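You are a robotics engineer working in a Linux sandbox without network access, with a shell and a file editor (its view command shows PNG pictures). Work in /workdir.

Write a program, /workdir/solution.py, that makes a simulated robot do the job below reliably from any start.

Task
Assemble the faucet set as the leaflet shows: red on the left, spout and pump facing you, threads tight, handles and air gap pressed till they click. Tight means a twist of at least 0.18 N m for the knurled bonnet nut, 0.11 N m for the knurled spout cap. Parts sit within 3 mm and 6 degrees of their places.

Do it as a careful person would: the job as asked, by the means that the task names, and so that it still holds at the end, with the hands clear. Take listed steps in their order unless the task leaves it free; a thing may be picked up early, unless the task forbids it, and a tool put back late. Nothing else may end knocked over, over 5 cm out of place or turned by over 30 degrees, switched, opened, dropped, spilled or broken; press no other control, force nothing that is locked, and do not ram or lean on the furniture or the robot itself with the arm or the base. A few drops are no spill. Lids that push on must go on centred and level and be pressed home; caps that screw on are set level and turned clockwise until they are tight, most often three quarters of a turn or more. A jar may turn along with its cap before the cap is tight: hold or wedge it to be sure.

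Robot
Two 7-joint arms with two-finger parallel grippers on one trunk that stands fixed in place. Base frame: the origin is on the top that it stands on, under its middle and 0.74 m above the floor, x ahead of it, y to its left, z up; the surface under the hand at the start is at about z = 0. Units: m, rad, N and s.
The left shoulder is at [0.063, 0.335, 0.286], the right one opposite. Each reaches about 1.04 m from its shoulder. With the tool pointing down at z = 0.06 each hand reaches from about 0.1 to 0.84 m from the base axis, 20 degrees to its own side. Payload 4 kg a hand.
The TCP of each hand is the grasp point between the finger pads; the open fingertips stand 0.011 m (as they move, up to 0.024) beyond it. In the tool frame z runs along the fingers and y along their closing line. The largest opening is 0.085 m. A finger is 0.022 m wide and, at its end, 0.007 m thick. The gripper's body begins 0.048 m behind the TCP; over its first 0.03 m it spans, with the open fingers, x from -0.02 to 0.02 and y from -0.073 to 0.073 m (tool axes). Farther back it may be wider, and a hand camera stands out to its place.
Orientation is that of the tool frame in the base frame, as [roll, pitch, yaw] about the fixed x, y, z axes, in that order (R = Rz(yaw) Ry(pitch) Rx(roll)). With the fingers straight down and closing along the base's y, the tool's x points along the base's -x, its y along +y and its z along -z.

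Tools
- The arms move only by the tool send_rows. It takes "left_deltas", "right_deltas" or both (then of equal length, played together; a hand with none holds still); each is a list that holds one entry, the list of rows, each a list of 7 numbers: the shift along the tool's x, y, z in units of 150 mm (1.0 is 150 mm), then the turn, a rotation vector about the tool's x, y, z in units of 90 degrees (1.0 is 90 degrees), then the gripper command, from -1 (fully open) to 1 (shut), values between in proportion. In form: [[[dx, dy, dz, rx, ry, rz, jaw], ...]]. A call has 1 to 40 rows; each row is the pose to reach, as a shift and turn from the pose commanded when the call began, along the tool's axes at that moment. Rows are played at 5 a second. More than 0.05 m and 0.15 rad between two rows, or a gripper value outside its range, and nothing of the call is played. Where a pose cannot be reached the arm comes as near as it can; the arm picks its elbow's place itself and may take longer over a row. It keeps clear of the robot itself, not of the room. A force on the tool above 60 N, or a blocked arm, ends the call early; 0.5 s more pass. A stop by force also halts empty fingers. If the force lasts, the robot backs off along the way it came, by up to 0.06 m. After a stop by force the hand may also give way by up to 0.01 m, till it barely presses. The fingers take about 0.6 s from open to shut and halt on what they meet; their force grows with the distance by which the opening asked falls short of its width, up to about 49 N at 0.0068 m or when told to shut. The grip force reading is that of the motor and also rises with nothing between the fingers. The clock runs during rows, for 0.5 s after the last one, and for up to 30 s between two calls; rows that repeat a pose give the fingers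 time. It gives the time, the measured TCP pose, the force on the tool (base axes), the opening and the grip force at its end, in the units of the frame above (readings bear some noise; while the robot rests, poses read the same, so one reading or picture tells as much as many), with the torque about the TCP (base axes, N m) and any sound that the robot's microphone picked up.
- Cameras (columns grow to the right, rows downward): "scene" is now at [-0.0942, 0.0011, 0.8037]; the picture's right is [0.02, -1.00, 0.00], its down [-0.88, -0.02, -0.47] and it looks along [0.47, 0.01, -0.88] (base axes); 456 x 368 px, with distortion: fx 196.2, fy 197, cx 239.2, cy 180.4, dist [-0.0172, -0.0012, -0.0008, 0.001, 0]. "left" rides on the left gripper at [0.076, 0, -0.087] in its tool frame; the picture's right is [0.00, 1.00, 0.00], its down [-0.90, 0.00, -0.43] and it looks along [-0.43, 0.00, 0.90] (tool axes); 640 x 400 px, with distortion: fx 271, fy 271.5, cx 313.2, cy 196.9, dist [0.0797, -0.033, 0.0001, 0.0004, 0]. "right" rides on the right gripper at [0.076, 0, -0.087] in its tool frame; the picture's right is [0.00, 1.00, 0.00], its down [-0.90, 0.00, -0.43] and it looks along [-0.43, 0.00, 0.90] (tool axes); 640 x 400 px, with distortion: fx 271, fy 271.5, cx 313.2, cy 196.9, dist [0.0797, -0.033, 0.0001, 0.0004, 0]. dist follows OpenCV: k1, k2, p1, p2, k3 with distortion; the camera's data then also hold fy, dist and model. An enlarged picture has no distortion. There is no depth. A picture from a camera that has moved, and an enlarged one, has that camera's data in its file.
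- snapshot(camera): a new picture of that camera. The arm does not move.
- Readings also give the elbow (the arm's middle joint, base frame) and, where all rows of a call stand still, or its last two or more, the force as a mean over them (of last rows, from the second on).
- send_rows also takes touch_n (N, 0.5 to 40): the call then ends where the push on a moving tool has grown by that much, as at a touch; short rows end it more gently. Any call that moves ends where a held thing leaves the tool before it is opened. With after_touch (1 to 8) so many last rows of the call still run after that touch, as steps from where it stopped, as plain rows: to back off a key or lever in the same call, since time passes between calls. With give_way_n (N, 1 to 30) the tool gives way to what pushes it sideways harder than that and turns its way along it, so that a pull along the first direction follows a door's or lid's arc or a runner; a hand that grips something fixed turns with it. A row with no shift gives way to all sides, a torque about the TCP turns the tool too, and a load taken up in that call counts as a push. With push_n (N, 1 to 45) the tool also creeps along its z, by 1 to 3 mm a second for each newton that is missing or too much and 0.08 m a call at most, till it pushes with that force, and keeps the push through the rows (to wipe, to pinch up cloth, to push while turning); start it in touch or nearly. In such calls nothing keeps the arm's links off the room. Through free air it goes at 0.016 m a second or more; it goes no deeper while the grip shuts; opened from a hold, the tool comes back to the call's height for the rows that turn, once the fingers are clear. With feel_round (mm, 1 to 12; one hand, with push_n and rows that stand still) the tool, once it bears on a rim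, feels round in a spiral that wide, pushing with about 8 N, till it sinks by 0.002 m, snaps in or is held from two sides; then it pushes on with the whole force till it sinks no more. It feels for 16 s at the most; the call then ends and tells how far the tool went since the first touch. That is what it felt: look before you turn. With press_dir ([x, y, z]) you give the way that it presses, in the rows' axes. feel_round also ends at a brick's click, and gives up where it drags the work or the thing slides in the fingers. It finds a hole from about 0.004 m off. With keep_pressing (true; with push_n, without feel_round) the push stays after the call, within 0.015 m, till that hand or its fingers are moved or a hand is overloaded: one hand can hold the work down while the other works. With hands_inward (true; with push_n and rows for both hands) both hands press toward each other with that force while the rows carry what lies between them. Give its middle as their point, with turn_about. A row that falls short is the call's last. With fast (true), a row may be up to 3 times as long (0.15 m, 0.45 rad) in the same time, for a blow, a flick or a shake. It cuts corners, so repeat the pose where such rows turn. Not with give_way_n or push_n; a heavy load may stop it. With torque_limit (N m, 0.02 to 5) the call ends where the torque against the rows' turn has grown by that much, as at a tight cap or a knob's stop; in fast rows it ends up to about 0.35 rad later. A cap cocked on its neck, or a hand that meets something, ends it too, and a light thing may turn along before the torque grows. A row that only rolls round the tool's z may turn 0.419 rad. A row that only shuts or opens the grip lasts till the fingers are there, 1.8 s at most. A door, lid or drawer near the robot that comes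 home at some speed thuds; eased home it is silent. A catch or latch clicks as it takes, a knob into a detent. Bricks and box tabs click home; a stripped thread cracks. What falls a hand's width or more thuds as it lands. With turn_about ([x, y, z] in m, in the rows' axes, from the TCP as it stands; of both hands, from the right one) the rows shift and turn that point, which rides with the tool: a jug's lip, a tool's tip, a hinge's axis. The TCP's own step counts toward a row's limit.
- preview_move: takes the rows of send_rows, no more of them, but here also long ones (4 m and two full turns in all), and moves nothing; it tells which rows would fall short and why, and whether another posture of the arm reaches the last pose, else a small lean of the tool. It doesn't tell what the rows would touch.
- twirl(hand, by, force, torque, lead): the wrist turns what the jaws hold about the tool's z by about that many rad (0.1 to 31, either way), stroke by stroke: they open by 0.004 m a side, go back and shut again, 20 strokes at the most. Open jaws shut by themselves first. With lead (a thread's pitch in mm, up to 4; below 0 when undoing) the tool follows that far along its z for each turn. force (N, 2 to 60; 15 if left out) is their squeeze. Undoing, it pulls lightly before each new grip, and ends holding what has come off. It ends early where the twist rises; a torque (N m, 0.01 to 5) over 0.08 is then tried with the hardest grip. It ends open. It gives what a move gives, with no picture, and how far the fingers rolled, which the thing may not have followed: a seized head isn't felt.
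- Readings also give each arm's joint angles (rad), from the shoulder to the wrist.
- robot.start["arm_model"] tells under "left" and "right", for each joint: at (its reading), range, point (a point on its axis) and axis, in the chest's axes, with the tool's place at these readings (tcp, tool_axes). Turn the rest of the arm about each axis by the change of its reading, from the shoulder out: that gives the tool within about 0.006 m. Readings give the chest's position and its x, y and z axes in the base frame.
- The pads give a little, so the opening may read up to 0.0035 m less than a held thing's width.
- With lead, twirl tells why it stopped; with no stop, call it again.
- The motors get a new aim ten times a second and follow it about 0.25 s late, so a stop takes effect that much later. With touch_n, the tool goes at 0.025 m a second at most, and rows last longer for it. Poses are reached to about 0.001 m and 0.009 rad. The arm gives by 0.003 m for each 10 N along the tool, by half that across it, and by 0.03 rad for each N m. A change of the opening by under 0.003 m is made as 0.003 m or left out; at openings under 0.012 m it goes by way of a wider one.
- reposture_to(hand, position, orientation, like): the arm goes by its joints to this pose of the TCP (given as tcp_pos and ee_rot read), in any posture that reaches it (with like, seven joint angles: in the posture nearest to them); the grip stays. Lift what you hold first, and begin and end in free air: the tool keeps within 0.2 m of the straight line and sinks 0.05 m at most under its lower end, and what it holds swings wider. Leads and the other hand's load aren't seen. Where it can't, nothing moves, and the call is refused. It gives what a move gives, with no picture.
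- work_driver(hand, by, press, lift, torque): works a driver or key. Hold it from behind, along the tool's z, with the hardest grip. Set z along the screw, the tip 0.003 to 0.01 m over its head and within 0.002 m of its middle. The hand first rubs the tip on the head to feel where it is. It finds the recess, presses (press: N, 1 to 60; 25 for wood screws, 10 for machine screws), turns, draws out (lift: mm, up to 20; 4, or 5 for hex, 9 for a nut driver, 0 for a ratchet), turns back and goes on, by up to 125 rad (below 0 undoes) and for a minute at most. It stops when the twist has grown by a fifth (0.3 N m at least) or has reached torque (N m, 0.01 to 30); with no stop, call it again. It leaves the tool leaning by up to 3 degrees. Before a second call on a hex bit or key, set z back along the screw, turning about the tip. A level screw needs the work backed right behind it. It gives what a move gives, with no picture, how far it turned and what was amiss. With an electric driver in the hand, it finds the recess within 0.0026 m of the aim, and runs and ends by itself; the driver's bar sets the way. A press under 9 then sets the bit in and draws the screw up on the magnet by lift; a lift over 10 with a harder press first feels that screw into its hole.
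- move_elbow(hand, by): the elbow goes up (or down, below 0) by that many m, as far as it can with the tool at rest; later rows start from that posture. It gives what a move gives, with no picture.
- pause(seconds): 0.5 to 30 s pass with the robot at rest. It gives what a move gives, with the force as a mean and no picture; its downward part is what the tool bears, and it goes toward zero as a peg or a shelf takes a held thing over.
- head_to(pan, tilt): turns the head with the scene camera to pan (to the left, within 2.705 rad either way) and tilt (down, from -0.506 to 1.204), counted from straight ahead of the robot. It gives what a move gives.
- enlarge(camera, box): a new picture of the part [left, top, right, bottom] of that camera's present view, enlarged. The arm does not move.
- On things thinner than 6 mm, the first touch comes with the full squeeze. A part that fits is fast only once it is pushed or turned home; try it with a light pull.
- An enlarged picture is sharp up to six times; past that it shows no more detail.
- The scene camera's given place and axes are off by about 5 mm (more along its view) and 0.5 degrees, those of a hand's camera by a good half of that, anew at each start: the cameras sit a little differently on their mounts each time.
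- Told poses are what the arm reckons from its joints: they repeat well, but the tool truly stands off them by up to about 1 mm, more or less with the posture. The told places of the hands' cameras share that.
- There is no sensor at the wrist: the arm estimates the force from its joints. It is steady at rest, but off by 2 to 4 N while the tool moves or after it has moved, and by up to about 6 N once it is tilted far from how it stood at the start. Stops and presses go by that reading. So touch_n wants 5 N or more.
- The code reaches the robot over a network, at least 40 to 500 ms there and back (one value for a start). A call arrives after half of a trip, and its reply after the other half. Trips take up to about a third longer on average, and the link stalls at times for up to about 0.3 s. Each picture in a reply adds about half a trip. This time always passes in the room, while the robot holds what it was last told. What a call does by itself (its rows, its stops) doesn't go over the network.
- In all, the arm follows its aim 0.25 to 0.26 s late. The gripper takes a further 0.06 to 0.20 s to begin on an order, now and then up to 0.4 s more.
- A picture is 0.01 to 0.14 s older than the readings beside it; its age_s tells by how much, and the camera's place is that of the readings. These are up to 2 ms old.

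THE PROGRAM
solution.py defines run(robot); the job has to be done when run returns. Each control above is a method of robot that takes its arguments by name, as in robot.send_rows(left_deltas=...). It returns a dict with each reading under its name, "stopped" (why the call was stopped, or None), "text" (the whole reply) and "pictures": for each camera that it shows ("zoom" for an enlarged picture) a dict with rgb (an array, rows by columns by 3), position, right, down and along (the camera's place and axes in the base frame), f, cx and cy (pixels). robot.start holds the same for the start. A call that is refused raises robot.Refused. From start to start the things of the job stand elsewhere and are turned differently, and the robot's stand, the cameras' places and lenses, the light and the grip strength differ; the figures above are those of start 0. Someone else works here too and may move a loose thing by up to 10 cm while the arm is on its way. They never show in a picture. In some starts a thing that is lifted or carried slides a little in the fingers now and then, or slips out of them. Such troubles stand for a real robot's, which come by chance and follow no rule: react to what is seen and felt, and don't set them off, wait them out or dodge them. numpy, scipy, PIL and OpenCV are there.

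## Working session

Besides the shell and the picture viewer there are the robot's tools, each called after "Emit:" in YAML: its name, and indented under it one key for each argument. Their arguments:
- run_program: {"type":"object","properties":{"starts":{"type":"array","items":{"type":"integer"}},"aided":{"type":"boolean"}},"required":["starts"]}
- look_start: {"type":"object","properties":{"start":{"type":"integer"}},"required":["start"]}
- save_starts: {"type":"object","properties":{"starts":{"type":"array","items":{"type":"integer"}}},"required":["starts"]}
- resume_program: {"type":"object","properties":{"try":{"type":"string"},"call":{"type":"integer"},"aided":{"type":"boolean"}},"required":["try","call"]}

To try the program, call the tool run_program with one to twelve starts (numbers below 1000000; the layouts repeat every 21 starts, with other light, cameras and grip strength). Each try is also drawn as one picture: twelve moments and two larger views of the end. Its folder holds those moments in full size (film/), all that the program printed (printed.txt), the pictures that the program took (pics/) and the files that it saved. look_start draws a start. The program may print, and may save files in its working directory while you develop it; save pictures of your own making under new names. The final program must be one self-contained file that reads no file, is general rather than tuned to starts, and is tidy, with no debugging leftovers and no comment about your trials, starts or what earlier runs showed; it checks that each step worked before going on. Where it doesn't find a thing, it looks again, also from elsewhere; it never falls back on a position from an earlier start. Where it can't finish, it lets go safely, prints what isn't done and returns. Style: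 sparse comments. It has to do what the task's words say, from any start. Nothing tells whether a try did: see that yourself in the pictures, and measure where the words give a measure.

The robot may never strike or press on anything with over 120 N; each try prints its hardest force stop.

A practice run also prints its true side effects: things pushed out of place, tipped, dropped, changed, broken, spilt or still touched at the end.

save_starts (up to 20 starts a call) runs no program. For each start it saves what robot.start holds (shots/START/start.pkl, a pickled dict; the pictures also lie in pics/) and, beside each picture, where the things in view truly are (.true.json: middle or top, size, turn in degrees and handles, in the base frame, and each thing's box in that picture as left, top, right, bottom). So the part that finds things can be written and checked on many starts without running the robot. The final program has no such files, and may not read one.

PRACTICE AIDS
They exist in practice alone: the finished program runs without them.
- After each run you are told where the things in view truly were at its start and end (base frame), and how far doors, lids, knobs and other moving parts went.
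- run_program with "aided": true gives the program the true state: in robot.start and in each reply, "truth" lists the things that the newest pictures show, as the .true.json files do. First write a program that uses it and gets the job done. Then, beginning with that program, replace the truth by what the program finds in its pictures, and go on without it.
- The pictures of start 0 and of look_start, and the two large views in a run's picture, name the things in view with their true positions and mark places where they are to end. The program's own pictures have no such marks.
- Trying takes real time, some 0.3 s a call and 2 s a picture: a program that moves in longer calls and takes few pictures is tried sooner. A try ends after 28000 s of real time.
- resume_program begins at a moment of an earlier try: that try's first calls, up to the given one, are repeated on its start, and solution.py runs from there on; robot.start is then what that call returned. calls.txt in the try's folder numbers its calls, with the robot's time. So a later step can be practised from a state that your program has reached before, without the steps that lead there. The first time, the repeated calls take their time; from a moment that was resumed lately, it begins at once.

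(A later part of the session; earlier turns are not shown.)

```bash
cd /workdir && cat src/10_geom* src/20_shapes* src/25_parts*
```

```text
"""Assembles the kitchen faucet set in the order of its leaflet."""
import contextlib
import dataclasses
import functools
import itertools

import cv2
import numpy as np
from scipy import ndimage
from scipy.optimize import least_squares
from scipy.spatial import cKDTree
from scipy.spatial.transform import Rotation

MM = 0.001
DEG = np.pi / 180
EX, EY, EZ = np.eye(3)


class Trouble(Exception):
    """A step did not work out and may be tried again."""


class Lost(Trouble):
    """The part is no longer in the fingers."""


# ---------------------------------------------------------------- poses

def unit(v):
    return v / np.maximum(np.linalg.norm(v, axis=-1, keepdims=True), 1e-12)


def wrap(a, period=2 * np.pi):
    return (a + period / 2) % period - period / 2


def pose(p=(0, 0, 0), R=np.eye(3)):
    T = np.eye(4)
    T[:3, :3], T[:3, 3] = R, p
    return T


def shift(x=0.0, y=0.0, z=0.0):
    return pose((x, y, z))


def turn(axis, angle=1.0):
    return pose(R=cv2.Rodrigues(np.asarray(axis, float) * angle)[0])


def inv(T):
    return pose(-T[:3, 3] @ T[:3, :3], T[:3, :3].T)


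def apply(T, points):
    return np.asarray(points) @ T[:3, :3].T + T[:3, 3]


def rotvec(T):
    return Rotation.from_matrix(T[:3, :3]).as_rotvec()


def about(point, T):
    return pose(point) @ T @ pose(-np.asarray(point))


def gap(A, B):
    D = inv(A) @ B
    return np.linalg.norm(D[:3, 3]), np.linalg.norm(rotvec(D))


def near(A, B, far, angle):
    return np.less(gap(A, B), (far, angle)).all()


def blend(A, B, t):
    D = inv(A) @ B
    return A @ pose(D[:3, 3] * t) @ turn(rotvec(D), t)


def yaw_of(T):
    return np.arctan2(T[1, 0], T[0, 0])


def lean_of(T):
    return np.arccos(np.clip(T[2, 2], -1, 1))


def at_height(T, z):
    return shift(z=z - T[2, 3]) @ T


def box_around(points, half):
    corners = np.array(list(itertools.product((-1, 1), repeat=3))) * half
    return (np.reshape(points, (-1, 1, 3)) + corners).reshape(-1, 3)


def downward(yaw=0.0, tilt=0.0):
    """Fingers down, the camera toward yaw; tilt leans the wrist to the camera's side."""
    return turn(EZ, yaw) @ turn(EY, tilt) @ turn(EX, np.pi)


# ---------------------------------------------------------------- shapes (drawn in mm)

WOOD, GREY, BRASS, RED, BLUE, GREEN, CHROME, ANY = range(8)


def circle(radius, step):
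    a = np.linspace(0, 2 * np.pi, max(8, int(2 * np.pi * radius / step)), endpoint=False)
    return np.column_stack([np.cos(a), np.sin(a), 0 * a])


def pointing(origin, direction):
    z = unit(np.asarray(direction, float))
    x = unit(np.cross(EY if abs(z[1]) < 0.9 else EX, z))
    return pose(np.asarray(origin) * MM, np.column_stack([x, np.cross(z, x), z]))


class Shape:
    """A surface as points (place, normal, curl, finish) and creases (place, two normals)."""

    def __init__(self, step=0.8):
        self.step, self.skin, self.creases = step, np.zeros((0, 10)), np.zeros((0, 9))

    def add(self, T, points, *vectors, finish=None):
        columns = [apply(T, points * MM)] + [np.broadcast_to(v, points.shape) @ T[:3, :3].T for v in vectors]
        if finish is None:
            self.creases = np.vstack([self.creases, np.hstack(columns)])
        else:
            self.skin = np.vstack([self.skin, np.column_stack(columns + [np.full(len(points), finish)])])

    def sweep(self, finish, profile, T, rim):
        """Sweeps a profile of (offset, height), listed with the solid on its left, round a rim."""
        profile = np.array(profile, float)
        normals = unit(np.diff(profile, axis=0)[:, ::-1] * [1, -1])
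        for i, (a, b, n) in enumerate(zip(profile, profile[1:], normals)):
            count = int(np.ceil(np.linalg.norm(b - a) / self.step))
            for r, z in a + np.outer((np.arange(count) + 0.5) / count, b - a):
                points, out = rim(r)
                self.add(T, points + EZ * z, out * n[0] + EZ * n[1],
                         (np.roll(out, 1, 0) - out) * n[0] / 2, finish=finish)
            m = normals[i - 1]
            if (i or np.array_equal(a, profile[-1])) and m @ n < 0.85:
                points, out = rim(a[0])
                self.add(T, points + EZ * a[1], out * n[0] + EZ * n[1], out * m[0] + EZ * m[1])
        return self

    def lathe(self, finish, profile, T=pose()):
        return self.sweep(finish, profile, T, lambda r: (circle(r, self.step) * r, circle(r, self.step)))

    def seam(self, radius, height, slope=0):
        """A line that shows all round a wall or, with a slope, on a top."""
        out = circle(radius, self.step)
        self.add(pose(), out * radius + EZ * height, unit(out + EZ * 30 * slope), unit(out + EZ * (60 * slope + 0.01)))
        return self

    def tube(self, finish, path, radius):
        path = np.array([(x, 0, z) for x, z in path], float)
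        for a, b in zip(path, path[1:]):
            self.lathe(finish, [(radius, 0), (radius, np.linalg.norm(b - a))], pointing(a, b - a))
        return self

    def block(self, finish, middle, half, low, high, corner=0.0, bevel=0.1, holes=()):
        """An upright block with rounded corners, a bevelled top and holes of (x, y, radius)."""
        T, inner = shift(middle[0] * MM, middle[1] * MM), np.array(half) - corner
        grid = np.stack(np.meshgrid(*[np.linspace(-h, h, int(2 * h / self.step) + 2) for h in half], 0), -1)
        grid = grid.reshape(-1, 3)
        keep = np.linalg.norm(np.maximum(np.abs(grid[:, :2]) - inner, 0), axis=1) <= max(corner - bevel, 0) + 1e-6
        for x, y, r in holes:
            keep &= np.hypot(grid[:, 0] - x, grid[:, 1] - y) > r
            self.lathe(finish, [(r + 0.1, high), (r, high), (r, high - 3)], T @ shift(x * MM, y * MM))
        self.add(T, grid[keep] + EZ * high, EZ, 0, finish=finish)
        ends = np.array([(1, 1, 0), (-1, 1, 0), (-1, -1, 0), (1, -1, 0)]) * [*inner, 0]
        points, out = [], []
        for i in range(4):
            count = int(np.linalg.norm(ends[i] - ends[i - 1]) / self.step) + 2
            bend = np.linspace(0, 1, int(1.6 * corner / self.step))
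            points += [*np.linspace(ends[i - 1], ends[i], count), *[ends[i]] * len(bend)]
            out += [(np.cos(a), np.sin(a), 0) for a in np.pi / 2 * (i + np.r_[np.zeros(count), bend])]
        points, out = np.array(points), np.array(out)
        profile = [(corner - 0.1, low), (corner, low), (corner, high - bevel), (corner - bevel, high), (corner - bevel - 0.1, high)]
        profile = profile if bevel > 0.1 else profile[:2] + [(corner, high), profile[-1]]
        return self.sweep(finish, profile, T, lambda r: (points + out * r, out))

    @functools.cache
    def hull(self, cell=0.003):
        return thin(self.skin[:, :3], cell)

    def standing(self, T, height=0.0):
        """The pose T, raised or lowered until the shape's lowest point is at the height."""
        return shift(z=height - apply(T, np.vstack([self.skin[:, :3], self.creases[:, :3]]))[:, 2].min()) @ T


def thin(points, cell):
    return points[np.unique(np.round(points / cell), axis=0, return_index=True)[1]]


def tip_reach(width):
    """How far the fingertips stand beyond the TCP at this opening."""
    return np.sqrt(0.0575 ** 2 - (width / 2 - 0.0055) ** 2) - 0.0328


def by_millimetre(build):
    cached = functools.cache(build)
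    return lambda width: cached(int(np.clip(round(width / MM), 0, 85)) * MM)


def finger_blocks(width):
    """Pad, pad holder and link of a finger, each as half width, thickness, back end and front end."""
    tip = tip_reach(width) / MM
    return [(11, 7, tip - 37, tip), (9, 13, tip - 33, tip - 7), (19, 32, -50, tip - 33)]


@by_millimetre
def finger_shape(width):
    shape = Shape(2)
    for (half, thick, low, high), side in itertools.product(finger_blocks(width), (-1, 1)):
        shape.block(ANY, (0, side * (width / MM + thick) / 2), (half, thick / 2), low, high)
    return shape


def pad_shape(width):
    """The edges of the finger pads that the hand's camera sees."""
    tip, shape = tip_reach(width) / MM, Shape()
    for side in (-1, 1):
        y = side * (width / 2 / MM + np.array([-0.07, 1.42, 6.54]))
        lines = [((10.8, at, tip - 34), (10.8, at, tip - 4), EX, EY) for at in y]
        lines += [((10.8, y[1], z), (10.8, y[2], z), EX, EZ) for z in (tip - 3.2, tip - 37.1)]
        lines += [((-10.8, y[0], tip - 34), (-10.8, y[0], tip - 5), EX, -side * EY),
                  ((-7, y[0], tip), (7, y[0], tip), EZ, -side * EY)]
        for a, b, *normals in lines:
            shape.add(pose(), np.linspace(a, b, 24), *normals)
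    return shape


@by_millimetre
def hand_points(width):
    """Points on the hand, its camera and the wrist, with 3 mm to spare behind the fingers."""
    body = Shape(8).block(ANY, (0, 0), (23, 67 + width / MM / 10), -100, -43)
    body.block(ANY, (-7, 0), (51, 42), -150, -76, 20).block(ANY, (70, 0), (32, 20), -125, -73)
    body.lathe(ANY, [(48, -330), (48, -150)])
    return np.vstack([finger_shape(width).hull(0.004), body.hull(0.01)])


@functools.cache
def limb_shape(length):
    return Shape(8).lathe(ANY, [(0, -50), (68, -50), (68, length + 50), (0, length + 50)])


def cartridge_shape(colour):
    shape = Shape().lathe(colour, [(0, 0), (9.4, 0), (10, 0.6), (10, 25.3), (13.5, 25.3), (13.5, 29.4), (7, 29.4)])
    return shape.lathe(ANY, [(7, 29.4), (7, 40.8), (5.5, 42.4), (4.35, 42.4), (4.35, 62.4), (3.2, 63.6), (0, 63.6)])


def handle_shape(colour):
    shape = Shape().lathe(CHROME, [(0, 22), (22, 22), (22, 0), (25, 0), (24.3, 27), (20.5, 33), (11.4, 41),
                                   (10.5, 47), (11.9, 52), (11.9, 64.3), (9, 67.3), (7.4, 67.3)])
    for d in (EX, EY, -EX, -EY):
        shape.lathe(CHROME, [(4.1, 11.5), (5.4, 28.2), (4.7, 29), (0, 29)], pointing(EZ * 58.5, d))
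    return shape.lathe(colour, [(7.4, 67.3), (0, 67.6)]).seam(7.4, 67.3, 1)


def spout_shape():
    shape = Shape().lathe(CHROME, [(12.8, 0), (19, 0), (19, 63.6), (18.4, 64.2), (12.8, 64.2), (12.8, 0)])
    shape.lathe(CHROME, [(10.6, 0), (10.6, 8), (9, 9)], pointing((16, 0, 33.2), (1, 0, 0.17)))
    shape.lathe(CHROME, [(0, 0), (10.5, 0), (10.5, 15), (9, 15)], shift(0.17, 0, 0.046))
    return shape.tube(CHROME, [(24.7, 34.7), (38, 37.4), (58, 43.3), (77.5, 52.3), (97, 63), (116.5, 72.4), (136, 79.1),
                               (153, 82.3), (162, 81.3), (168, 77), (170, 70), (170, 61)], 9)


def pump_shape():
    shape = Shape().lathe(GREY, [(0, 0), (3, 0), (3, 45), (5, 45), (7.1, 47), (7.1, 75)])
    shape.lathe(CHROME, [(7.1, 75), (13, 75), (13, 107), (11.3, 109), (0, 109)])
    return shape.tube(CHROME, [(13, 100.5), (49, 101.2), (57, 100.5), (63, 97.5), (67.5, 93.3)], 3.5)


def nut_shape():
    return Shape().lathe(BRASS, [(16, 0), (20.25, 0), (20.25, 17.3), (19.8, 18), (7.5, 18), (7.5, 13), (16, 13), (16, 0)]
                         ).seam(20.25, 13.6)


def plate_shape():
    return Shape(1.2).block(CHROME, (0, 0), (130, 28), 0, 20, 12, 1, [(-100, 0, 17), (0, 0, 13.5), (100, 0, 17)])


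def spout_cap_shape():
    return Shape().lathe(CHROME, [(5, 10), (5, 0), (18.3, 0), (18.3, 10.7), (17.2, 16.5), (11.7, 21.6), (0, 24)]
                         ).seam(18.3, 10.7)


def gap_cap_shape():
    return Shape().lathe(GREEN, [(0, 13), (14.5, 13), (14.5, 0), (17.4, 0), (17.4, 15.8), (15.5, 17.8), (0, 17.8)]
                         ).seam(17.4, 13)


def cover_shape():
    return Shape().lathe(CHROME, [(0, 40), (19, 40), (19, 0), (21.5, 0), (21.5, 43), (18.6, 46), (0, 46)]).seam(21.5, 39.7)


def collar_shape():
    return Shape().lathe(CHROME, [(7.5, 0), (12.6, 0), (12.6, 18), (19.9, 18), (19.9, 35.2), (19.3, 36), (9.5, 36),
                                  (7.5, 34), (7.5, 0)])


def valve_shape():
    """The valve body and the air gap, about the foot of the spout's post."""
    shape = Shape().block(BRASS, (0, 0), (14, 114), 87, 92, 3, 3)
    for y in (-0.1, 0.1):
        shape.lathe(BRASS, [(14.8, 92), (14.8, 109.5), (15.4, 110), (15.4, 118.2), (14.5, 119), (11.9, 119),
                            (10.6, 117.5), (10.6, 94), (0, 94)], shift(y=y))
    shape.lathe(BRASS, [(12.3, 92), (12.3, 165), (9.5, 168), (4.8, 168), (4.8, 178), (3.7, 179), (0, 179)])
    shape.seam(12.3, 115).seam(12.3, 154.5)
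    return shape.lathe(GREY, [(20, 84), (20, 87), (14, 87), (14, 117), (12, 119), (0, 119)], shift(y=-0.178))


def deck_shape():
    return Shape(2).block(GREY, (0, 0), (60, 220), 64, 84, holes=[(0, 178, 13.5)])


def jig_shape():
    """The deck's feet and the holders that are screwed to the bench beside it."""
    shape = Shape(2).lathe(WOOD, [(11, 10), (11, 35), (0, 35)], shift(0.155, -0.385))
    for middle, half, high in [((-35, 285), (22, 22), 12), ((-35, -285), (22, 22), 12), ((0, 385), (27, 27), 20),
                               ((135, 385), (20, 20), 78), ((155, -385), (30, 30), 10),
                               ((0, 120), (56, 19), 64), ((0, -160), (56, 19), 64)]:
        shape.block(WOOD, middle, half, 0, high)
    return shape


# ---------------------------------------------------------------- parts

@dataclasses.dataclass
class Hold:
    """Where the pads may take a part: they close along the frame's y, with their tips between z = 0 and height."""
    frame: np.ndarray
    width: float
    height: float
    most_tilt: float = 180
    cost: float = 0.0
    seats: bool = True

    def grips(self):
        for tilt in np.arange(-self.most_tilt, self.most_tilt + 1, 15) * DEG:
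            side, down = abs(np.sin(tilt)), abs(np.cos(tilt))
            beyond = 4 * side if down > 0.6 else min(8.0, self.width / 2 - 1)
            z = 11 * side + beyond * down if down > 0.6 or self.height >= 22 else self.height / 2
            z = z if np.cos(tilt) > -0.1 else self.height - z
            for flip in (0, np.pi):
                tool = shift(z=z * MM) @ downward(flip, tilt) @ shift(z=beyond * MM - tip_reach(self.width * MM))
                yield Grip(self.frame @ tool, self.width * MM, self.cost + 1.5 * tilt ** 2, self.seats)


@dataclasses.dataclass
class Grip:
    tool: np.ndarray
    width: float
    cost: float
    seats: bool


@dataclasses.dataclass(eq=False)
class Part:
    name: str
    shape: Shape
    place: tuple            # y and z of its foot on the deck
    entry: float            # how far above its place it begins to go on
    holds: list
    rests: list             # the tips and spins with which it can lie
    usual: int = 1          # how many of those are to be expected unless it has fallen
    order: int = 0          # of its symmetry; 0 if it is round
    facing: float = 0.0
    torque: float = 0.0
    clicks: bool = False
    sinks: float = 0.0      # from how far above its place it slides home by itself
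    stands_off: float = 0.0  # how far above its place it stays until it is turned or pressed home
    stands: list = dataclasses.field(default_factory=list)  # its poses in a holder
    hooks: list = dataclasses.field(default_factory=list)   # holes that a fingertip can drag it by
    pose: np.ndarray = None
    fitted: bool = False
    refuted: list = dataclasses.field(default_factory=list)  # places where it was wrongly thought to be

    def refute(self):
        if self.pose is not None:
            self.refuted.append(self.pose[:3, 3])
        self.pose = None

    def points(self, cell=0.003):
        return apply(self.pose, self.shape.hull(cell))

    @property
    def middle(self):
        return self.points().mean(0)

    @property
    def plain(self):
        """Whether it is round and all chrome, and so easily taken for another such part."""
        return not self.order and (self.shape.skin[:, 9] == CHROME).all()

    @property
    def twins(self):
        count = self.order or 24
        return [turn(EZ, 2 * np.pi * i / count) for i in range(count)]

    def resting(self, rest):
        """Its pose when it lies so, with its middle over the origin."""
        R = turn(EX, rest[0] * DEG) @ turn(EZ, rest[1] * DEG)
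        return self.shape.standing(pose(-apply(R, self.shape.hull(0.001).mean(0))) @ R)

    def settled(self, T, height=0.0):
        """The rest that the part comes to from T."""
        ups = [(turn(EX, tip * DEG) @ turn(EZ, spin * DEG) @ S)[2, :3] for tip, spin in self.rests for S in self.twins]
        up = T[:3, :3] @ max(ups, key=lambda up: up @ T[2, :3])
        tip = turn(unit(np.cross(up, EZ)), np.arccos(min(up[2], 1)))
        return self.shape.standing(about(apply(T, self.shape.hull().mean(0)), tip) @ T, height)

    def yaws(self, T):
        """The turns about the vertical that make the part at T look different."""
        level = abs(T[2, 2]) > 0.98
        if level and not self.order:
            return [0.0]
        span = 2 * np.pi / (self.order if level else 1)
        radius = np.linalg.norm(apply(T, self.shape.hull())[:, :2].std(0))
        return np.linspace(0, span, int(span * radius / 0.003) + 1, endpoint=False)

    def grips(self):
        found = [grip for hold in self.holds for grip in hold.grips()]
        return [grip for grip in found if (self.order or grip.tool[1, 1] < 0) and self.clears(grip)]

    def clears(self, grip):
        """Whether the hand touches the part with its pads alone."""
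        x, y, z = apply(inv(grip.tool), self.shape.hull(0.0015)).T / MM
        out = np.abs(y) - grip.width / 2 / MM
        fingers = [(np.abs(x) < half + 1) & (out > 1) & (out < thick + 5) & (z > low) & (z < high + 1.5)
                   for half, thick, low, high in finger_blocks(grip.width)]
        return not np.any(fingers) and z[np.abs(x) < 26].min() > -42 and z.min() > -70


def hold(z, width, height, x=0.0, yaw=0.0, **options):
    return Hold(shift(x * MM, 0, z * MM) @ turn(EZ, yaw * DEG), width, height, **options)


def sideways(frame, width):
    """Holds on a tube along the frame's x, for a part that lies on its side."""
    return [Hold(frame @ turn(EX, a) @ shift(z=-0.004), width, 8, 30, 1, False) for a in (np.pi / 2, -np.pi / 2)]


def catalogue():
    """The parts in the leaflet's order."""
    tumbles = [(0, 0), (180, 0), (90, 0)]
    sides = [('hot', RED, 100), ('cold', BLUE, -100)]
    nut = nut_shape()
    parts = [Part(f'{name} cartridge', cartridge_shape(colour), (y, 93.7), 25.3,
                  [hold(31.5, 14, 10, most_tilt=30), hold(44, 9, 19, most_tilt=90, cost=0.5),
                   hold(0, 20, 22, most_tilt=135, seats=False)], [(0, 0), (82, 0), (105, 0)]) for name, colour, y in sides]
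    parts.append(Part('deck plate', plate_shape(), (0, 84), 95,
                      [hold(3, 56, 17, x, most_tilt=30, cost=c) for x, c in ((42, 0), (62, 0.6))]
                      + [hold(3, 56, 14, x, cost=c, seats=False) for x, c in ((0, 0), (50, 0.5), (100, 2))]
                      + [hold(3, 19, 14, 120.5, yaw=90, most_tilt=15, cost=5, seats=False)],
                      [(0, 0)], order=2, facing=np.pi / 2, sinks=12, hooks=[(-0.1, 0, 0), (0.1, 0, 0)]))
    parts += [Part(f'{name} bonnet nut', nut, (y, 111), 46.3, [hold(3, 40.5, 12)], tumbles, torque=0.27, stands_off=4.5)
              for name, _, y in sides]
    parts.append(Part('spout', spout_shape(), (0, 104), 75,
                      [hold(29, 18, 20, 55, most_tilt=30), hold(49, 38, 22, yaw=90, most_tilt=60, cost=3),
                       *sideways(shift(0.055, 0, 0.0424) @ turn(EY, -0.33), 18)],
                      [(90, -3), (-90, 3)], usual=0, order=1, facing=np.pi,
                      stands=[shift(z=0.012) @ turn(EY, 3 * DEG)]))
    parts.append(Part('spout cap', spout_cap_shape(), (0, 169), 10, [hold(2, 36.5, 14)], tumbles,
                      torque=0.18, stands_off=5))
    parts += [Part(f'{name} handle', handle_shape(colour), (y, 105), 52.3,
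                   [hold(8, 49, 18, yaw=45), hold(49, 58, 18, most_tilt=45, cost=1.5)],
                   [(0, 0), (180, 0), (90, 45)], order=4, clicks=True, stands_off=3) for name, colour, y in sides]
    parts.append(Part('air gap cap', gap_cap_shape(), (-178, 106), 13, [hold(3, 35, 12)], tumbles,
                      clicks=True, stands_off=3))
    parts.append(Part('pump collar', collar_shape(), (178, 66), 18, [hold(21, 40, 12)], tumbles, sinks=6))
    parts.append(Part('air gap cover', cover_shape(), (-178, 88), 36, [hold(20, 43, 23)], tumbles,
                      clicks=True, stands_off=3))
    crosswise = [hold(z, width, 22, yaw=90 + spin, most_tilt=90, cost=cost, seats=width > 20) for spin in (-7.5, 7.5)
                 for z, width, cost in ((71, 26, 0), (65, 26, 0.3), (50, 14, 1))]
    parts.append(Part('soap pump', pump_shape(), (178, 27), 75,
                      [*[hold(84, 26, 24, yaw=yaw, most_tilt=30, cost=abs(yaw) / 100) for yaw in (0, 30, -30)],
                       hold(95, 7, 9, 38, most_tilt=30, cost=5), *crosswise, *sideways(shift(0.032, 0, 0.101), 7)],
                      [(90, -7.5), (-90, 7.5)], usual=2, order=1, facing=np.pi, sinks=13, stands=[shift(z=0.003)]))
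    return parts
```

```bash
cd /workdir && cat src/30_vision* src/40_arm*
```

```text
# ---------------------------------------------------------------- vision

def ramp(x, zero, one):
    return np.clip((x - zero) / (one - zero), 0, 1)


def tones(rgb):
    """Lightness, warmth and greenness, on a log scale."""
    r, g, b = cv2.split(np.log(cv2.GaussianBlur(rgb.astype(np.float32), (0, 0), 0.9) + 6))
    return np.dstack([(r + g + b) / 3, r - b, g - (r + b) / 2])


def eye_of(picture):
    return pose(picture['position'], np.column_stack([picture[k] for k in ('right', 'down', 'along')]))


def bench_tone(picture):
    """The warmth and greenness of the bench: the commonest among the warmer pixels."""
    tone = tones(picture['rgb'])[::3, ::3, 1:].reshape(-1, 2)
    tone = tone[tone[:, 0] > np.percentile(tone[:, 0], 90) - 0.2]
    return np.median(tone, axis=0)


def sample(image, uv):
    return cv2.remap(image, uv.astype(np.float32), None, cv2.INTER_LINEAR, borderMode=cv2.BORDER_REPLICATE)


class View:
    """An undistorted picture with its camera's pose."""

    def __init__(self, picture, eye, wood):
        self.eye, self.f, self.centre = eye, picture['f'], np.array([picture['cx'], picture['cy']])
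        self.tones = tones(picture['rgb'])
        self.size = np.array(self.tones.shape[1::-1])
        tone = self.tones[..., 1:] - wood
        bench = (np.abs(tone) < (0.15, 0.035)).all(2)
        if bench.mean() > 0.15:
            tone -= np.median(tone[bench], axis=0)
        warm, green = tone[..., 0], tone[..., 1]
        self.colours = {GREEN: ramp(green, 0.1, 0.25) * ramp(warm, 0.0, -0.2), BLUE: ramp(warm, -0.46, -0.68),
                        RED: ramp(green, -0.12, -0.25) * ramp(warm, -0.1, 0.1),
                        BRASS: ramp(warm + 3 * green, 0.28, 0.5) * ramp(warm, 0.0, 0.15)}
        vivid = np.max(list(self.colours.values()), axis=0)
        self.colours[GREY] = ramp(warm + 1.5 * green, -0.12, -0.26) * (1 - vivid)
        self.colours[WOOD] = 1 - np.maximum(vivid, self.colours[GREY])
        # Glare washes brass out to the hue of the bench, but leaves it lighter.
        around = ndimage.median_filter(self.tones[::16, ::16, 0], 13, mode='reflect')
        glare = ramp(self.tones[..., 0] - cv2.resize(around, tuple(self.size)), 0.14, 0.26)
        self.colours[BRASS] = np.maximum(self.colours[BRASS], glare * ramp(warm + 3 * green, -0.05, 0.1))
        self.front = self.robot = self.depths([])

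    def project(self, points):
        p = apply(inv(self.eye), points)
        z = np.maximum(p[..., 2], 0.01)
        return self.centre + self.f * p[..., :2] / z[..., None], z

    def footprint(self):
        """The middle and half size of a box round what it shows of the bench."""
        corners = (np.array([(0, 0), (1, 0), (0, 1), (1, 1)]) * self.size - self.centre) / self.f
        rays = unit(np.column_stack([corners, np.ones(4)])) @ self.eye[:3, :3].T
        ends = rays[:, :2] * self.eye[2, 3] / np.maximum(-rays[:, 2:], 0.6)
        ends = np.vstack([ends, 0.7 * ends]) + self.eye[:2, 3]
        return (ends.min(0) + ends.max(0)) / 2, np.ptp(ends, axis=0) / 2

    def pixels(self, points):
        """Rows and columns of the points, their depths, and which are in the picture."""
        uv, z = self.project(points)
        at = np.clip(np.round(uv), 0, self.size - 1).astype(int)
        return (at[..., 1], at[..., 0]), z, ((uv > 1) & (uv < self.size - 2)).all(-1) & (z > 0.02)

    def depths(self, things):
        """The depth picture of some shapes at their poses."""
        front = np.full(self.size[::-1], 9, np.float32)
        for shape, T in things:
            if not self.pixels(apply(T, shape.hull(0.01)))[2].any():
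                continue
            (v, u), z, inside = self.pixels(apply(T, shape.skin[:, :3]))
            if inside.any():
                layer = np.full_like(front, 9)
                np.minimum.at(layer, (v[inside], u[inside]), z[inside].astype(np.float32))
                k = 2 * int(0.6 * shape.step * MM * self.f / np.percentile(z[inside], 10) + 0.7) + 1
                front = np.minimum(front, cv2.erode(layer, np.ones((k, k), np.uint8)))
        return front

    def sees(self, points, front, slack=0.002):
        at, z, inside = self.pixels(points)
        return inside & (z < front[at] + slack)

    def edges(self, shape, T, front):
        """The shape's visible edge points, with their normals in the picture."""
        eye = apply(inv(T), self.eye[:3, 3])
        skin, fold = shape.skin, shape.creases
        ray = skin[:, :3] - eye
        rim = np.abs((skin[:, 3:6] * ray).sum(1)) < np.abs((skin[:, 6:9] * ray).sum(1))
        fold = fold[np.minimum(*[(fold[:, i:i + 3] * (fold[:, :3] - eye)).sum(1) for i in (3, 6)]) < 0]
        points = apply(T, np.vstack([skin[rim, :3], fold[:, :3]]))
        out = unit(np.vstack([skin[rim, 3:6], fold[:, 3:6] + fold[:, 6:9]])) @ T[:3, :3].T
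        along = unit(np.vstack([np.cross(skin[rim, 3:6], skin[rim, 6:9]), np.cross(fold[:, 3:6], fold[:, 6:9])]))
        lift = shape.step * MM + 1.5 * np.linalg.norm(eye) / self.f
        seen = self.sees(points + out * lift, front) & self.sees(points, self.front)
        points, along = points[seen], along[seen] @ T[:3, :3].T
        uv = self.project(points)[0]
        normals = unit(self.project(points + along * 1e-4)[0] - uv)[:, ::-1] * [1, -1]
        cell = max(2.0, 1.2 * MM * self.f / np.linalg.norm(eye))
        keep = np.unique(np.round(uv / cell) @ [1, 4096], return_index=True)[1]
        keep = keep[::len(keep) // 600 + 1]
        return points[keep], normals[keep]

    def profiles(self, points, normals, half):
        """How much of an edge there is along each normal, every half pixel."""
        line = self.project(points)[0][:, None] + np.arange(-half - 2, half + 2.1, 0.5)[:, None] * normals[:, None]
        side = normals[:, None, ::-1] * [1, -1]
        tone = sum(sample(self.tones, line + k * side) for k in (-1.5, 0, 1.5)) / 3
        slope = np.linalg.norm((tone[:, 2:] - tone[:, :-2]) * [1, 1, 2], axis=2)[:, 3:-3]
        return slope / (slope + 0.02 + np.median(slope, axis=1, keepdims=True))

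    def pulls(self, points, normals):
        """How a shift of each point moves it along its normal, in pixels for a metre."""
        uv, z = self.project(points)
        local = np.column_stack([normals, -(normals * (uv - self.centre)).sum(1) / self.f])
        return (local * self.f / z[:, None]) @ self.eye[:3, :3].T


def levers(points, pulls, frame):
    return np.hstack([pulls @ frame[:3, :3], np.cross(points - frame[:3, 3], pulls) @ frame[:3, :3]])


def twist(values):
    return pose(values[:3]) @ turn(values[3:6])


def consensus(profiles, slopes, mean):
    """The step, in units of its spread, that puts the most points on edges."""
    rng, middle = np.random.default_rng(0), profiles.shape[1] // 2
    rows, step, spread = np.arange(len(profiles)), np.zeros_like(mean), np.eye(len(mean))
    for _ in range(6):
        tries = rng.multivariate_normal(step, spread, 500)
        moves = 2 * tries @ slopes.T
        soft = ndimage.maximum_filter1d(profiles ** 2, 2 * int(0.25 * np.median(moves.std(0))) + 1, axis=1)
        at = np.clip(np.round(moves).astype(int) + middle, 0, 2 * middle)
        merit = soft[rows, at].mean(1) - 0.002 * ((tries - mean) ** 2).sum(1)
        best = tries[np.argsort(-merit)[:30]]
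        step, spread = best.mean(0), np.cov(best.T) + 0.1 * spread
    return step


def nearest_edges(profiles, expected):
    """The offset and strength of the edge nearest to each expected offset, in pixels."""
    left, mid, right = profiles[:, :-2], profiles[:, 1:-1], profiles[:, 2:]
    offsets = (np.arange(mid.shape[1]) - mid.shape[1] // 2 + (right - left) / (4 * mid - 2 * left - 2 * right + 1e-6)) / 2
    peak = (mid >= left) & (mid > right) & (mid > 0.25)
    best = np.argmin(np.where(peak, np.abs(offsets - expected[:, None]) / (mid + 0.01), np.inf), axis=1)
    rows = np.arange(len(best))
    return np.where(peak, offsets, 99)[rows, best], mid[rows, best]


def polish(profiles, slopes, mean, slack):
    step = np.zeros_like(mean)
    for factor in (3, 2.5, 2, 2, 1.5, 1.5, 1, 1, 1, 1):
        expected = slopes @ step
        offsets, strength = nearest_edges(profiles, expected)
        weights = 0.3 * (strength / slack / (1 + ((offsets - expected) / (factor * slack)) ** 2)) ** 2
        step = np.linalg.solve(slopes.T @ (slopes * weights[:, None]) + np.eye(len(step)),
                               slopes.T @ (weights * offsets) + mean)
    return step


def align(view, observe, spread, rounds=(1, 0.4, 0, 0)):
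    """Finds the values for which the edges that observe(values) gives lie on the picture's edges."""
    values = np.zeros(len(spread))
    for share in rounds:
        points, normals, slopes = observe(values)
        if len(points) < 10:
            break
        slopes = slopes * spread * (share or 1)
        if share:
            half = int(np.clip(2.5 * np.median(np.linalg.norm(slopes, axis=1)), 6, 60))
            values += consensus(view.profiles(points, normals, half), slopes, -values / spread / share) * spread * share
        else:
            slack = 0.6 + 0.08 * MM * view.f / view.project(points)[1]
            values += polish(view.profiles(points, normals, 8), slopes, -values / spread, slack) * spread
        values = np.clip(values, -3 * spread, 3 * spread)
    return values


def spreads(*values):
    """Spreads along and about x, y and z, from millimetres and degrees."""
    return np.array(values, float) * np.repeat([MM, DEG], 3)


def fit(view, things, spread, frame, **options):
    """The small motion that makes the things fit the picture; its spread is in the frame's axes."""
    def motion(values):
        return frame @ twist(values) @ inv(frame)

    def observe(values):
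        moved = [(shape, motion(values) @ T) for shape, T in things]
        front = view.depths(moved)
        points, normals = map(np.vstack, zip(*[view.edges(shape, T, front) for shape, T in moved]))
        return points, normals, levers(points, view.pulls(points, normals), frame @ pose(values[:3]))

    return motion(align(view, observe, spread, **options))


def agreement(view, things, play=0.3):
    """The share of the things' edges that the picture shows, give or take so many mm."""
    front = view.depths(things)
    points, normals = map(np.vstack, zip(*[view.edges(shape, T, front) for shape, T in things]))
    if len(points) < 10:
        return 0.0
    offsets, strength = nearest_edges(view.profiles(points, normals, 8), np.zeros(len(points)))
    slack = 0.8 + play * MM * view.f / view.project(points)[1]
    return np.mean(ramp(strength, 0.2, 0.45) * ramp(np.abs(offsets), 1.6 * slack, 0.8 * slack))


def colouring(view, shape, T):
    """How well the colours bear the shape out at T, and how much of it is in sight."""
    skin = shape.skin[::len(shape.skin) // 2500 + 1]
    points, normals = apply(T, skin[:, :3]), skin[:, 3:6] @ T[:3, :3].T
    ray = unit(points - view.eye[:3, 3])
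    facing = -(normals * ray).sum(1)
    at, z, inside = view.pixels(points)
    bare = (facing > 0.1) & (~inside | (z < view.depths([(shape, T)])[at] + 0.004))
    seen = bare & inside & (z < view.front[at] + 0.002)
    if not seen.any():
        return 0.0, 0.0
    mirrors_sky = (ray + 2 * facing[:, None] * normals)[:, 2] > 0.45
    finish = np.where((skin[:, 9] == CHROME) & mirrors_sky, GREY, skin[:, 9])
    shares = [np.average(colour[at][here], weights=facing[here]) for k, colour in view.colours.items()
              if (here := seen & (finish == k)).sum() > 6]
    return np.prod(shares) ** (1 / len(shares)) if shares else 0.7, facing[seen].sum() / facing[bare].sum()


@dataclasses.dataclass
class Match:
    pose: np.ndarray
    edge: float
    colour: float
    share: float
    brass: bool     # its colour says little, so its edges have to say more
    trial: int

    def plausible(self, edge=0.45):
        return self.edge > max(edge, 0.65 * self.brass) and self.colour > 0.25 and self.share > 0.15


def match(view, shape, trials, frame=None, favour=0.1, **options):
    """The best fit of a shape from trials of (pose, spread); the others have to beat the first by favour."""
    best = None
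    for i, (start, spread) in enumerate(trials):
        centre = pose(apply(start, shape.hull().mean(0))) if frame is None else frame
        T = fit(view, [(shape, start)], spread, centre, **options) @ start
        seen = Match(T, agreement(view, [(shape, T)]), *colouring(view, shape, T), BRASS in shape.skin[:, 9], i)
        if (merit := seen.edge * ramp(seen.colour, -0.5, 0.5) + favour * (i == 0)) > (best[0] if best else -1):
            best = merit, seen
        if merit > (0.88 if i else 0.97):
            break
    return best[1]


PLAN_CELL = 0.002


def stencil(shape, T):
    """Groups of points, as seen from above, that should and should not show a colour."""
    points, up = apply(T, shape.skin[:, :3]), shape.skin[:, 3:6] @ T[2, :3]
    order = np.argsort(-points[:, 2])
    cells = np.round(points[order, :2] / PLAN_CELL).astype(int)
    corner = cells.min(0) - 6
    free = np.ones(cells.max(0) - corner + 7, bool)
    free[tuple((cells - corner).T)] = False
    top = order[np.unique(cells @ [1, 4096], return_index=True)[1]]
    top = top[(up[top] > 0.8) | (shape.skin[top, 9] != CHROME)]
    points, finish = points[top], np.where(shape.skin[top, 9] == CHROME, GREY, shape.skin[top, 9]).astype(int)
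    away = ndimage.distance_transform_edt(free)
    ring = (np.argwhere((away > 1.9) & (away < 4)) + corner) * PLAN_CELL
    ring = np.column_stack([ring, points[cKDTree(points[:, :2]).query(ring)[1], 2]])
    rng = np.random.default_rng(0)
    groups = [(k, True, points[finish == k]) for k in np.unique(finish) if k != ANY and (finish == k).sum() > 5]
    groups.append((np.bincount(finish)[:ANY].argmax(), False, ring))
    return [(k, wanted, rng.permutation(p)[:int(np.clip(len(p) / 6, 20, 70))]) for k, wanted, p in groups]


class Plan:
    """The colours of a view, laid out on the bench for any height."""

    def __init__(self, view, middle, half):
        self.view, self.layers, self.pad = view, {}, 120
        self.count = (2 * np.array(half) / PLAN_CELL).astype(int)
        self.corner = np.array(middle[:2]) - half
        axes = [c + PLAN_CELL * np.arange(-self.pad, n + self.pad) for c, n in zip(self.corner, self.count)]
        self.grid = np.stack(np.meshgrid(*axes, 0, indexing='ij'), -1)[:, :, 0].astype(np.float32)

    def layer(self, finish, level):
        if level not in self.layers:
            at, z, inside = self.view.pixels(self.grid + EZ * level * 0.008)
            self.layers[level] = at, inside & (z < self.view.front[at] + 0.012)
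        if (finish, level) not in self.layers:
            at, seen = self.layers[level]
            self.layers[finish, level] = np.where(seen, self.view.colours[finish][at], np.float32(0.25))
        return self.layers[finish, level]

    def search(self, shape, T, yaws, count):
        """The likeliest poses that T takes by a turn about the vertical and a shift."""
        groups, best, which = stencil(shape, T), np.zeros(self.count), np.zeros(self.count)
        for yaw in yaws:
            score = np.ones(self.count, np.float32)
            for finish, wanted, points in groups:
                total = np.zeros(self.count, np.float32)
                cells = np.round(apply(turn(EZ, yaw), points) / (PLAN_CELL, PLAN_CELL, 0.008)).astype(int)
                for i, j, level in cells + (self.pad, self.pad, 0):
                    total += self.layer(finish, level)[i:i + self.count[0], j:j + self.count[1]]
                total /= len(points)
                score *= total ** (1 / (len(groups) - 1)) if wanted else np.maximum(1 - total, 0)
            which[score > best] = yaw
            best = np.maximum(best, score)
        peaks = np.argwhere((best == ndimage.maximum_filter(best, 11)) & (best > 0.3))
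        peaks = peaks[np.argsort(-best[tuple(peaks.T)])][:count]
        return [(best[i, j], shift(*self.corner + (i * PLAN_CELL, j * PLAN_CELL)) @ turn(EZ, which[i, j]) @ T)
                for i, j in peaks]


# ---------------------------------------------------------------- arms

OPEN = 0.085


def spin(axis, angles):
    return Rotation.from_rotvec(np.multiply.outer(angles, axis)).as_matrix()


def zyz(R):
    """Both sets of z-y-z angles of each rotation."""
    a = np.stack([np.arctan2(R[:, 1, 2], R[:, 0, 2]), np.arccos(np.clip(R[:, 2, 2], -1, 1)),
                  np.arctan2(R[:, 2, 1], -R[:, 2, 0])], -1)
    return a, wrap(a * [1, -1, 1] + [np.pi, 0, np.pi])


class Linkage:
    """The arm as a ball joint, a hinge and a ball joint."""
    SWIVELS = np.linspace(-1.2, 1.2, 13) + 0.01

    def __init__(self, model, chest):
        T, points, axes = pose(), [], []
        for point, axis, at in zip(model['point'], model['axis'], model['at']):
            points.append(apply(T, point))
            axes.append(T[:3, :3] @ axis)
            T = T @ about(point, turn(axis, -at))
        self.signs = np.sign(np.sum(axes, 1))
        self.shoulder = np.array([*points[0][:2], points[1][2]]) + chest
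        self.lengths = np.diff([points[1][2], points[3][2], points[5][2], apply(T, model['tcp'])[2]])
        self.flange = T[:3, :3] @ np.transpose(model['tool_axes'])
        self.low, self.high = np.transpose(model['range'])

    def forward(self, q):
        """The tool's pose, and the places of shoulder, elbow and wrist."""
        R, points = np.eye(3), [self.shoulder]
        for i, angle in enumerate(q * self.signs):
            R = R @ turn(EY if i % 2 else EZ, angle)[:3, :3]
            if i % 2:
                points.append(points[-1] + R[:, 2] * self.lengths[i // 2])
        return pose(points[3], R @ self.flange), np.array(points[:3])

    def inverse(self, T, near=None, pull=0.1):
        """The easiest posture for a pose and its strain, or None."""
        upper, fore, hand = self.lengths
        reach = T[:3, 3] - hand * T[:3, 2] - self.shoulder
        d = np.linalg.norm(reach)
        bend = np.arccos(np.clip((d * d - upper ** 2 - fore ** 2) / (2 * upper * fore), -1, 1))
        if not 0.3 < bend < self.high[3] - 0.06:
            return None, np.inf
        u = reach / d
        up = unit(EZ - u[2] * u)
        along = (d * d + upper ** 2 - fore ** 2) / (2 * d)
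        out = np.outer(np.cos(self.SWIVELS), up) + np.outer(np.sin(self.SWIVELS), np.cross(u, up))
        z = (along * u + np.sqrt(upper ** 2 - along ** 2) * out) / upper
        y = np.cross(out, u)
        arm = np.stack([np.cross(y, z), y, z], -1)
        wrist = zyz((arm @ turn(EY, bend)[:3, :3]).transpose(0, 2, 1) @ T[:3, :3] @ self.flange.T)[0]
        q = np.vstack([np.column_stack([s, np.full(len(s), bend), wrist]) for s in zyz(arm)]) * self.signs
        room = np.minimum(q - self.low, self.high - q)
        strain = 4 * (np.maximum(0.5 - room, 0) ** 2).sum(1) + np.tile(self.SWIVELS ** 2, 2)
        strain += 0.1 * q[:, 2] ** 2 + 4 * np.maximum(0.5 - q[:, 5], 0) ** 2
        strain[np.delete(room, 3, 1).min(1) < 0.08] = np.inf
        best = np.argmin(strain if near is None else strain + pull * ((q - near) ** 2).sum(1))
        return (q[best], strain[best]) if np.isfinite(strain[best]) else (None, np.inf)


class Arm:
    def __init__(self, cell, name):
        start = cell.robot.start
        self.cell, self.name, self.side = cell, name, 1 if name == 'left' else -1
        self.links = Linkage(start['arm_model'][name], np.array(start['chest position']))
        self.aim, self.opening = self.pose, OPEN
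        self.camera = inv(self.pose) @ eye_of(start['pictures'][name])
        self.load = None        # the part in the fingers
        self.held = pose()      # its pose in the tool's frame
        self.shown = None       # that pose as the camera last showed it

    def read(self, key):
        return np.array(self.cell.reading[f'{self.name}_{key}'])

    @property
    def pose(self):
        return pose(self.read('tcp_pos'), Rotation.from_euler('xyz', self.read('ee_rot')).as_matrix())

    @property
    def joints(self):
        return self.read('joint angles')

    @property
    def width(self):
        return float(self.read('grip_width'))

    @property
    def force(self):
        return self.read('wrist_force')

    @property
    def limbs(self):
        """Its column, upper arm and forearm as shapes at their poses."""
        joints = np.vstack([self.links.shoulder * [1, 1, 0], self.links.forward(self.joints)[1]])
        return [(limb_shape(round(np.linalg.norm(b - a) / MM)), pointing(a / MM, b - a))
                for a, b in zip(joints, joints[1:])]

    def call(self, name, aim=None, **arguments):
        """Makes a call that moves the arm; tells whether it ran to its end."""
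        reply = self.cell.call(name, **arguments)
        short = reply['stopped'] or 'out of reach' in reply['text']
        self.aim = self.pose if short or aim is None else aim
        if self.load and ('left the tool' in reply['text'] or self.width < 0.003):
            raise Lost('it slipped out of the fingers')
        return not short

    def play(self, poses, **options):
        jaw = float(np.clip(1 - 2 * self.opening / OPEN, -1, 1))
        for i in range(0, len(poses), 40):
            some = poses[i:i + 40]
            steps = [inv(self.aim) @ T for T in some]
            rows = [[*map(float, D[:3, 3] / 0.15), *map(float, rotvec(D) / (np.pi / 2)), jaw] for D in steps]
            aim = None if 'push_n' in options else some[-1]
            if not self.call('send_rows', aim, **{self.name + '_deltas': [rows]}, **options):
                return False
        return True

    def line(self, *goals, step=0.04, swing=0.14, **options):
        poses, here = [], self.aim
        for goal in goals:
            far, angle = gap(here, goal)
            count = max(1, int(np.ceil(max(far / step, angle / swing))))
            poses += [blend(here, goal, (i + 1) / count) for i in range(count)]
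            here = goal
        return self.play(poses, **options)

    def go(self, *goals, **options):
        if not self.line(*goals, **options):
            raise Trouble('the hand could not get there')

    def feel(self, *goals, step=0.004, force=9):
        """Moves slowly through the goals; tells whether it got there without a touch."""
        return self.line(*goals, step=step, swing=0.03, touch_n=force)

    def push(self, force, rows=10, **options):
        self.play([self.aim] * rows, push_n=force, press_dir=(-self.aim[2, :3]).tolist(), **options)

    def jaws(self, opening):
        self.opening = opening
        self.play([self.aim])
        return self.width

    def jump(self, T, q):
        return self.call('reposture_to', T, hand=self.name, position=T[:3, 3].tolist(), like=q.tolist(),
                         orientation=Rotation.from_matrix(T[:3, :3]).as_euler('xyz').tolist())


class Cell:
    """The robot with its latest readings and its cameras."""

    def __init__(self, robot):
        self.robot, self.reading, self.clicked = robot, dict(robot.start), False
        self.arms = [Arm(self, 'left'), Arm(self, 'right')]
        self.lenses = robot.start['pictures']
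        self.wood = {name: bench_tone(picture) for name, picture in self.lenses.items()}
        self.mounts = {name: pose() for name in self.lenses}

    def call(self, name, **arguments):
        try:
            reply = getattr(self.robot, name)(**arguments)
        except self.robot.Refused as refusal:
            reply = {'stopped': 'refused', 'text': str(refusal)}
        self.reading.update(reply)
        self.clicked |= 'snap' in reply['text']
        return reply

    def photograph(self, camera, eye, points):
        """An enlarged picture of the points, as far as the camera at eye has them in its field."""
        lens = self.lenses[camera]
        size = np.array(lens['rgb'].shape[1::-1])
        p = apply(inv(eye @ self.mounts[camera]), points)
        uv = np.clip((lens['cx'], lens['cy']) + lens['f'] * p[:, :2] / np.maximum(p[:, 2:], 0.02), 0, size)
        half = size / 2 * np.clip(((np.ptp(uv, axis=0) + 12) / size).max(), 0.2, 1)
        middle = np.clip((uv.min(0) + uv.max(0)) / 2, half, size - half)
        box = np.round([*(middle - half), *(middle + half)]).astype(int).tolist()
        picture = self.call('enlarge', camera=camera, box=box)['pictures']['zoom']
        return View(picture, eye_of(picture) @ self.mounts[camera], self.wood[camera])
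```

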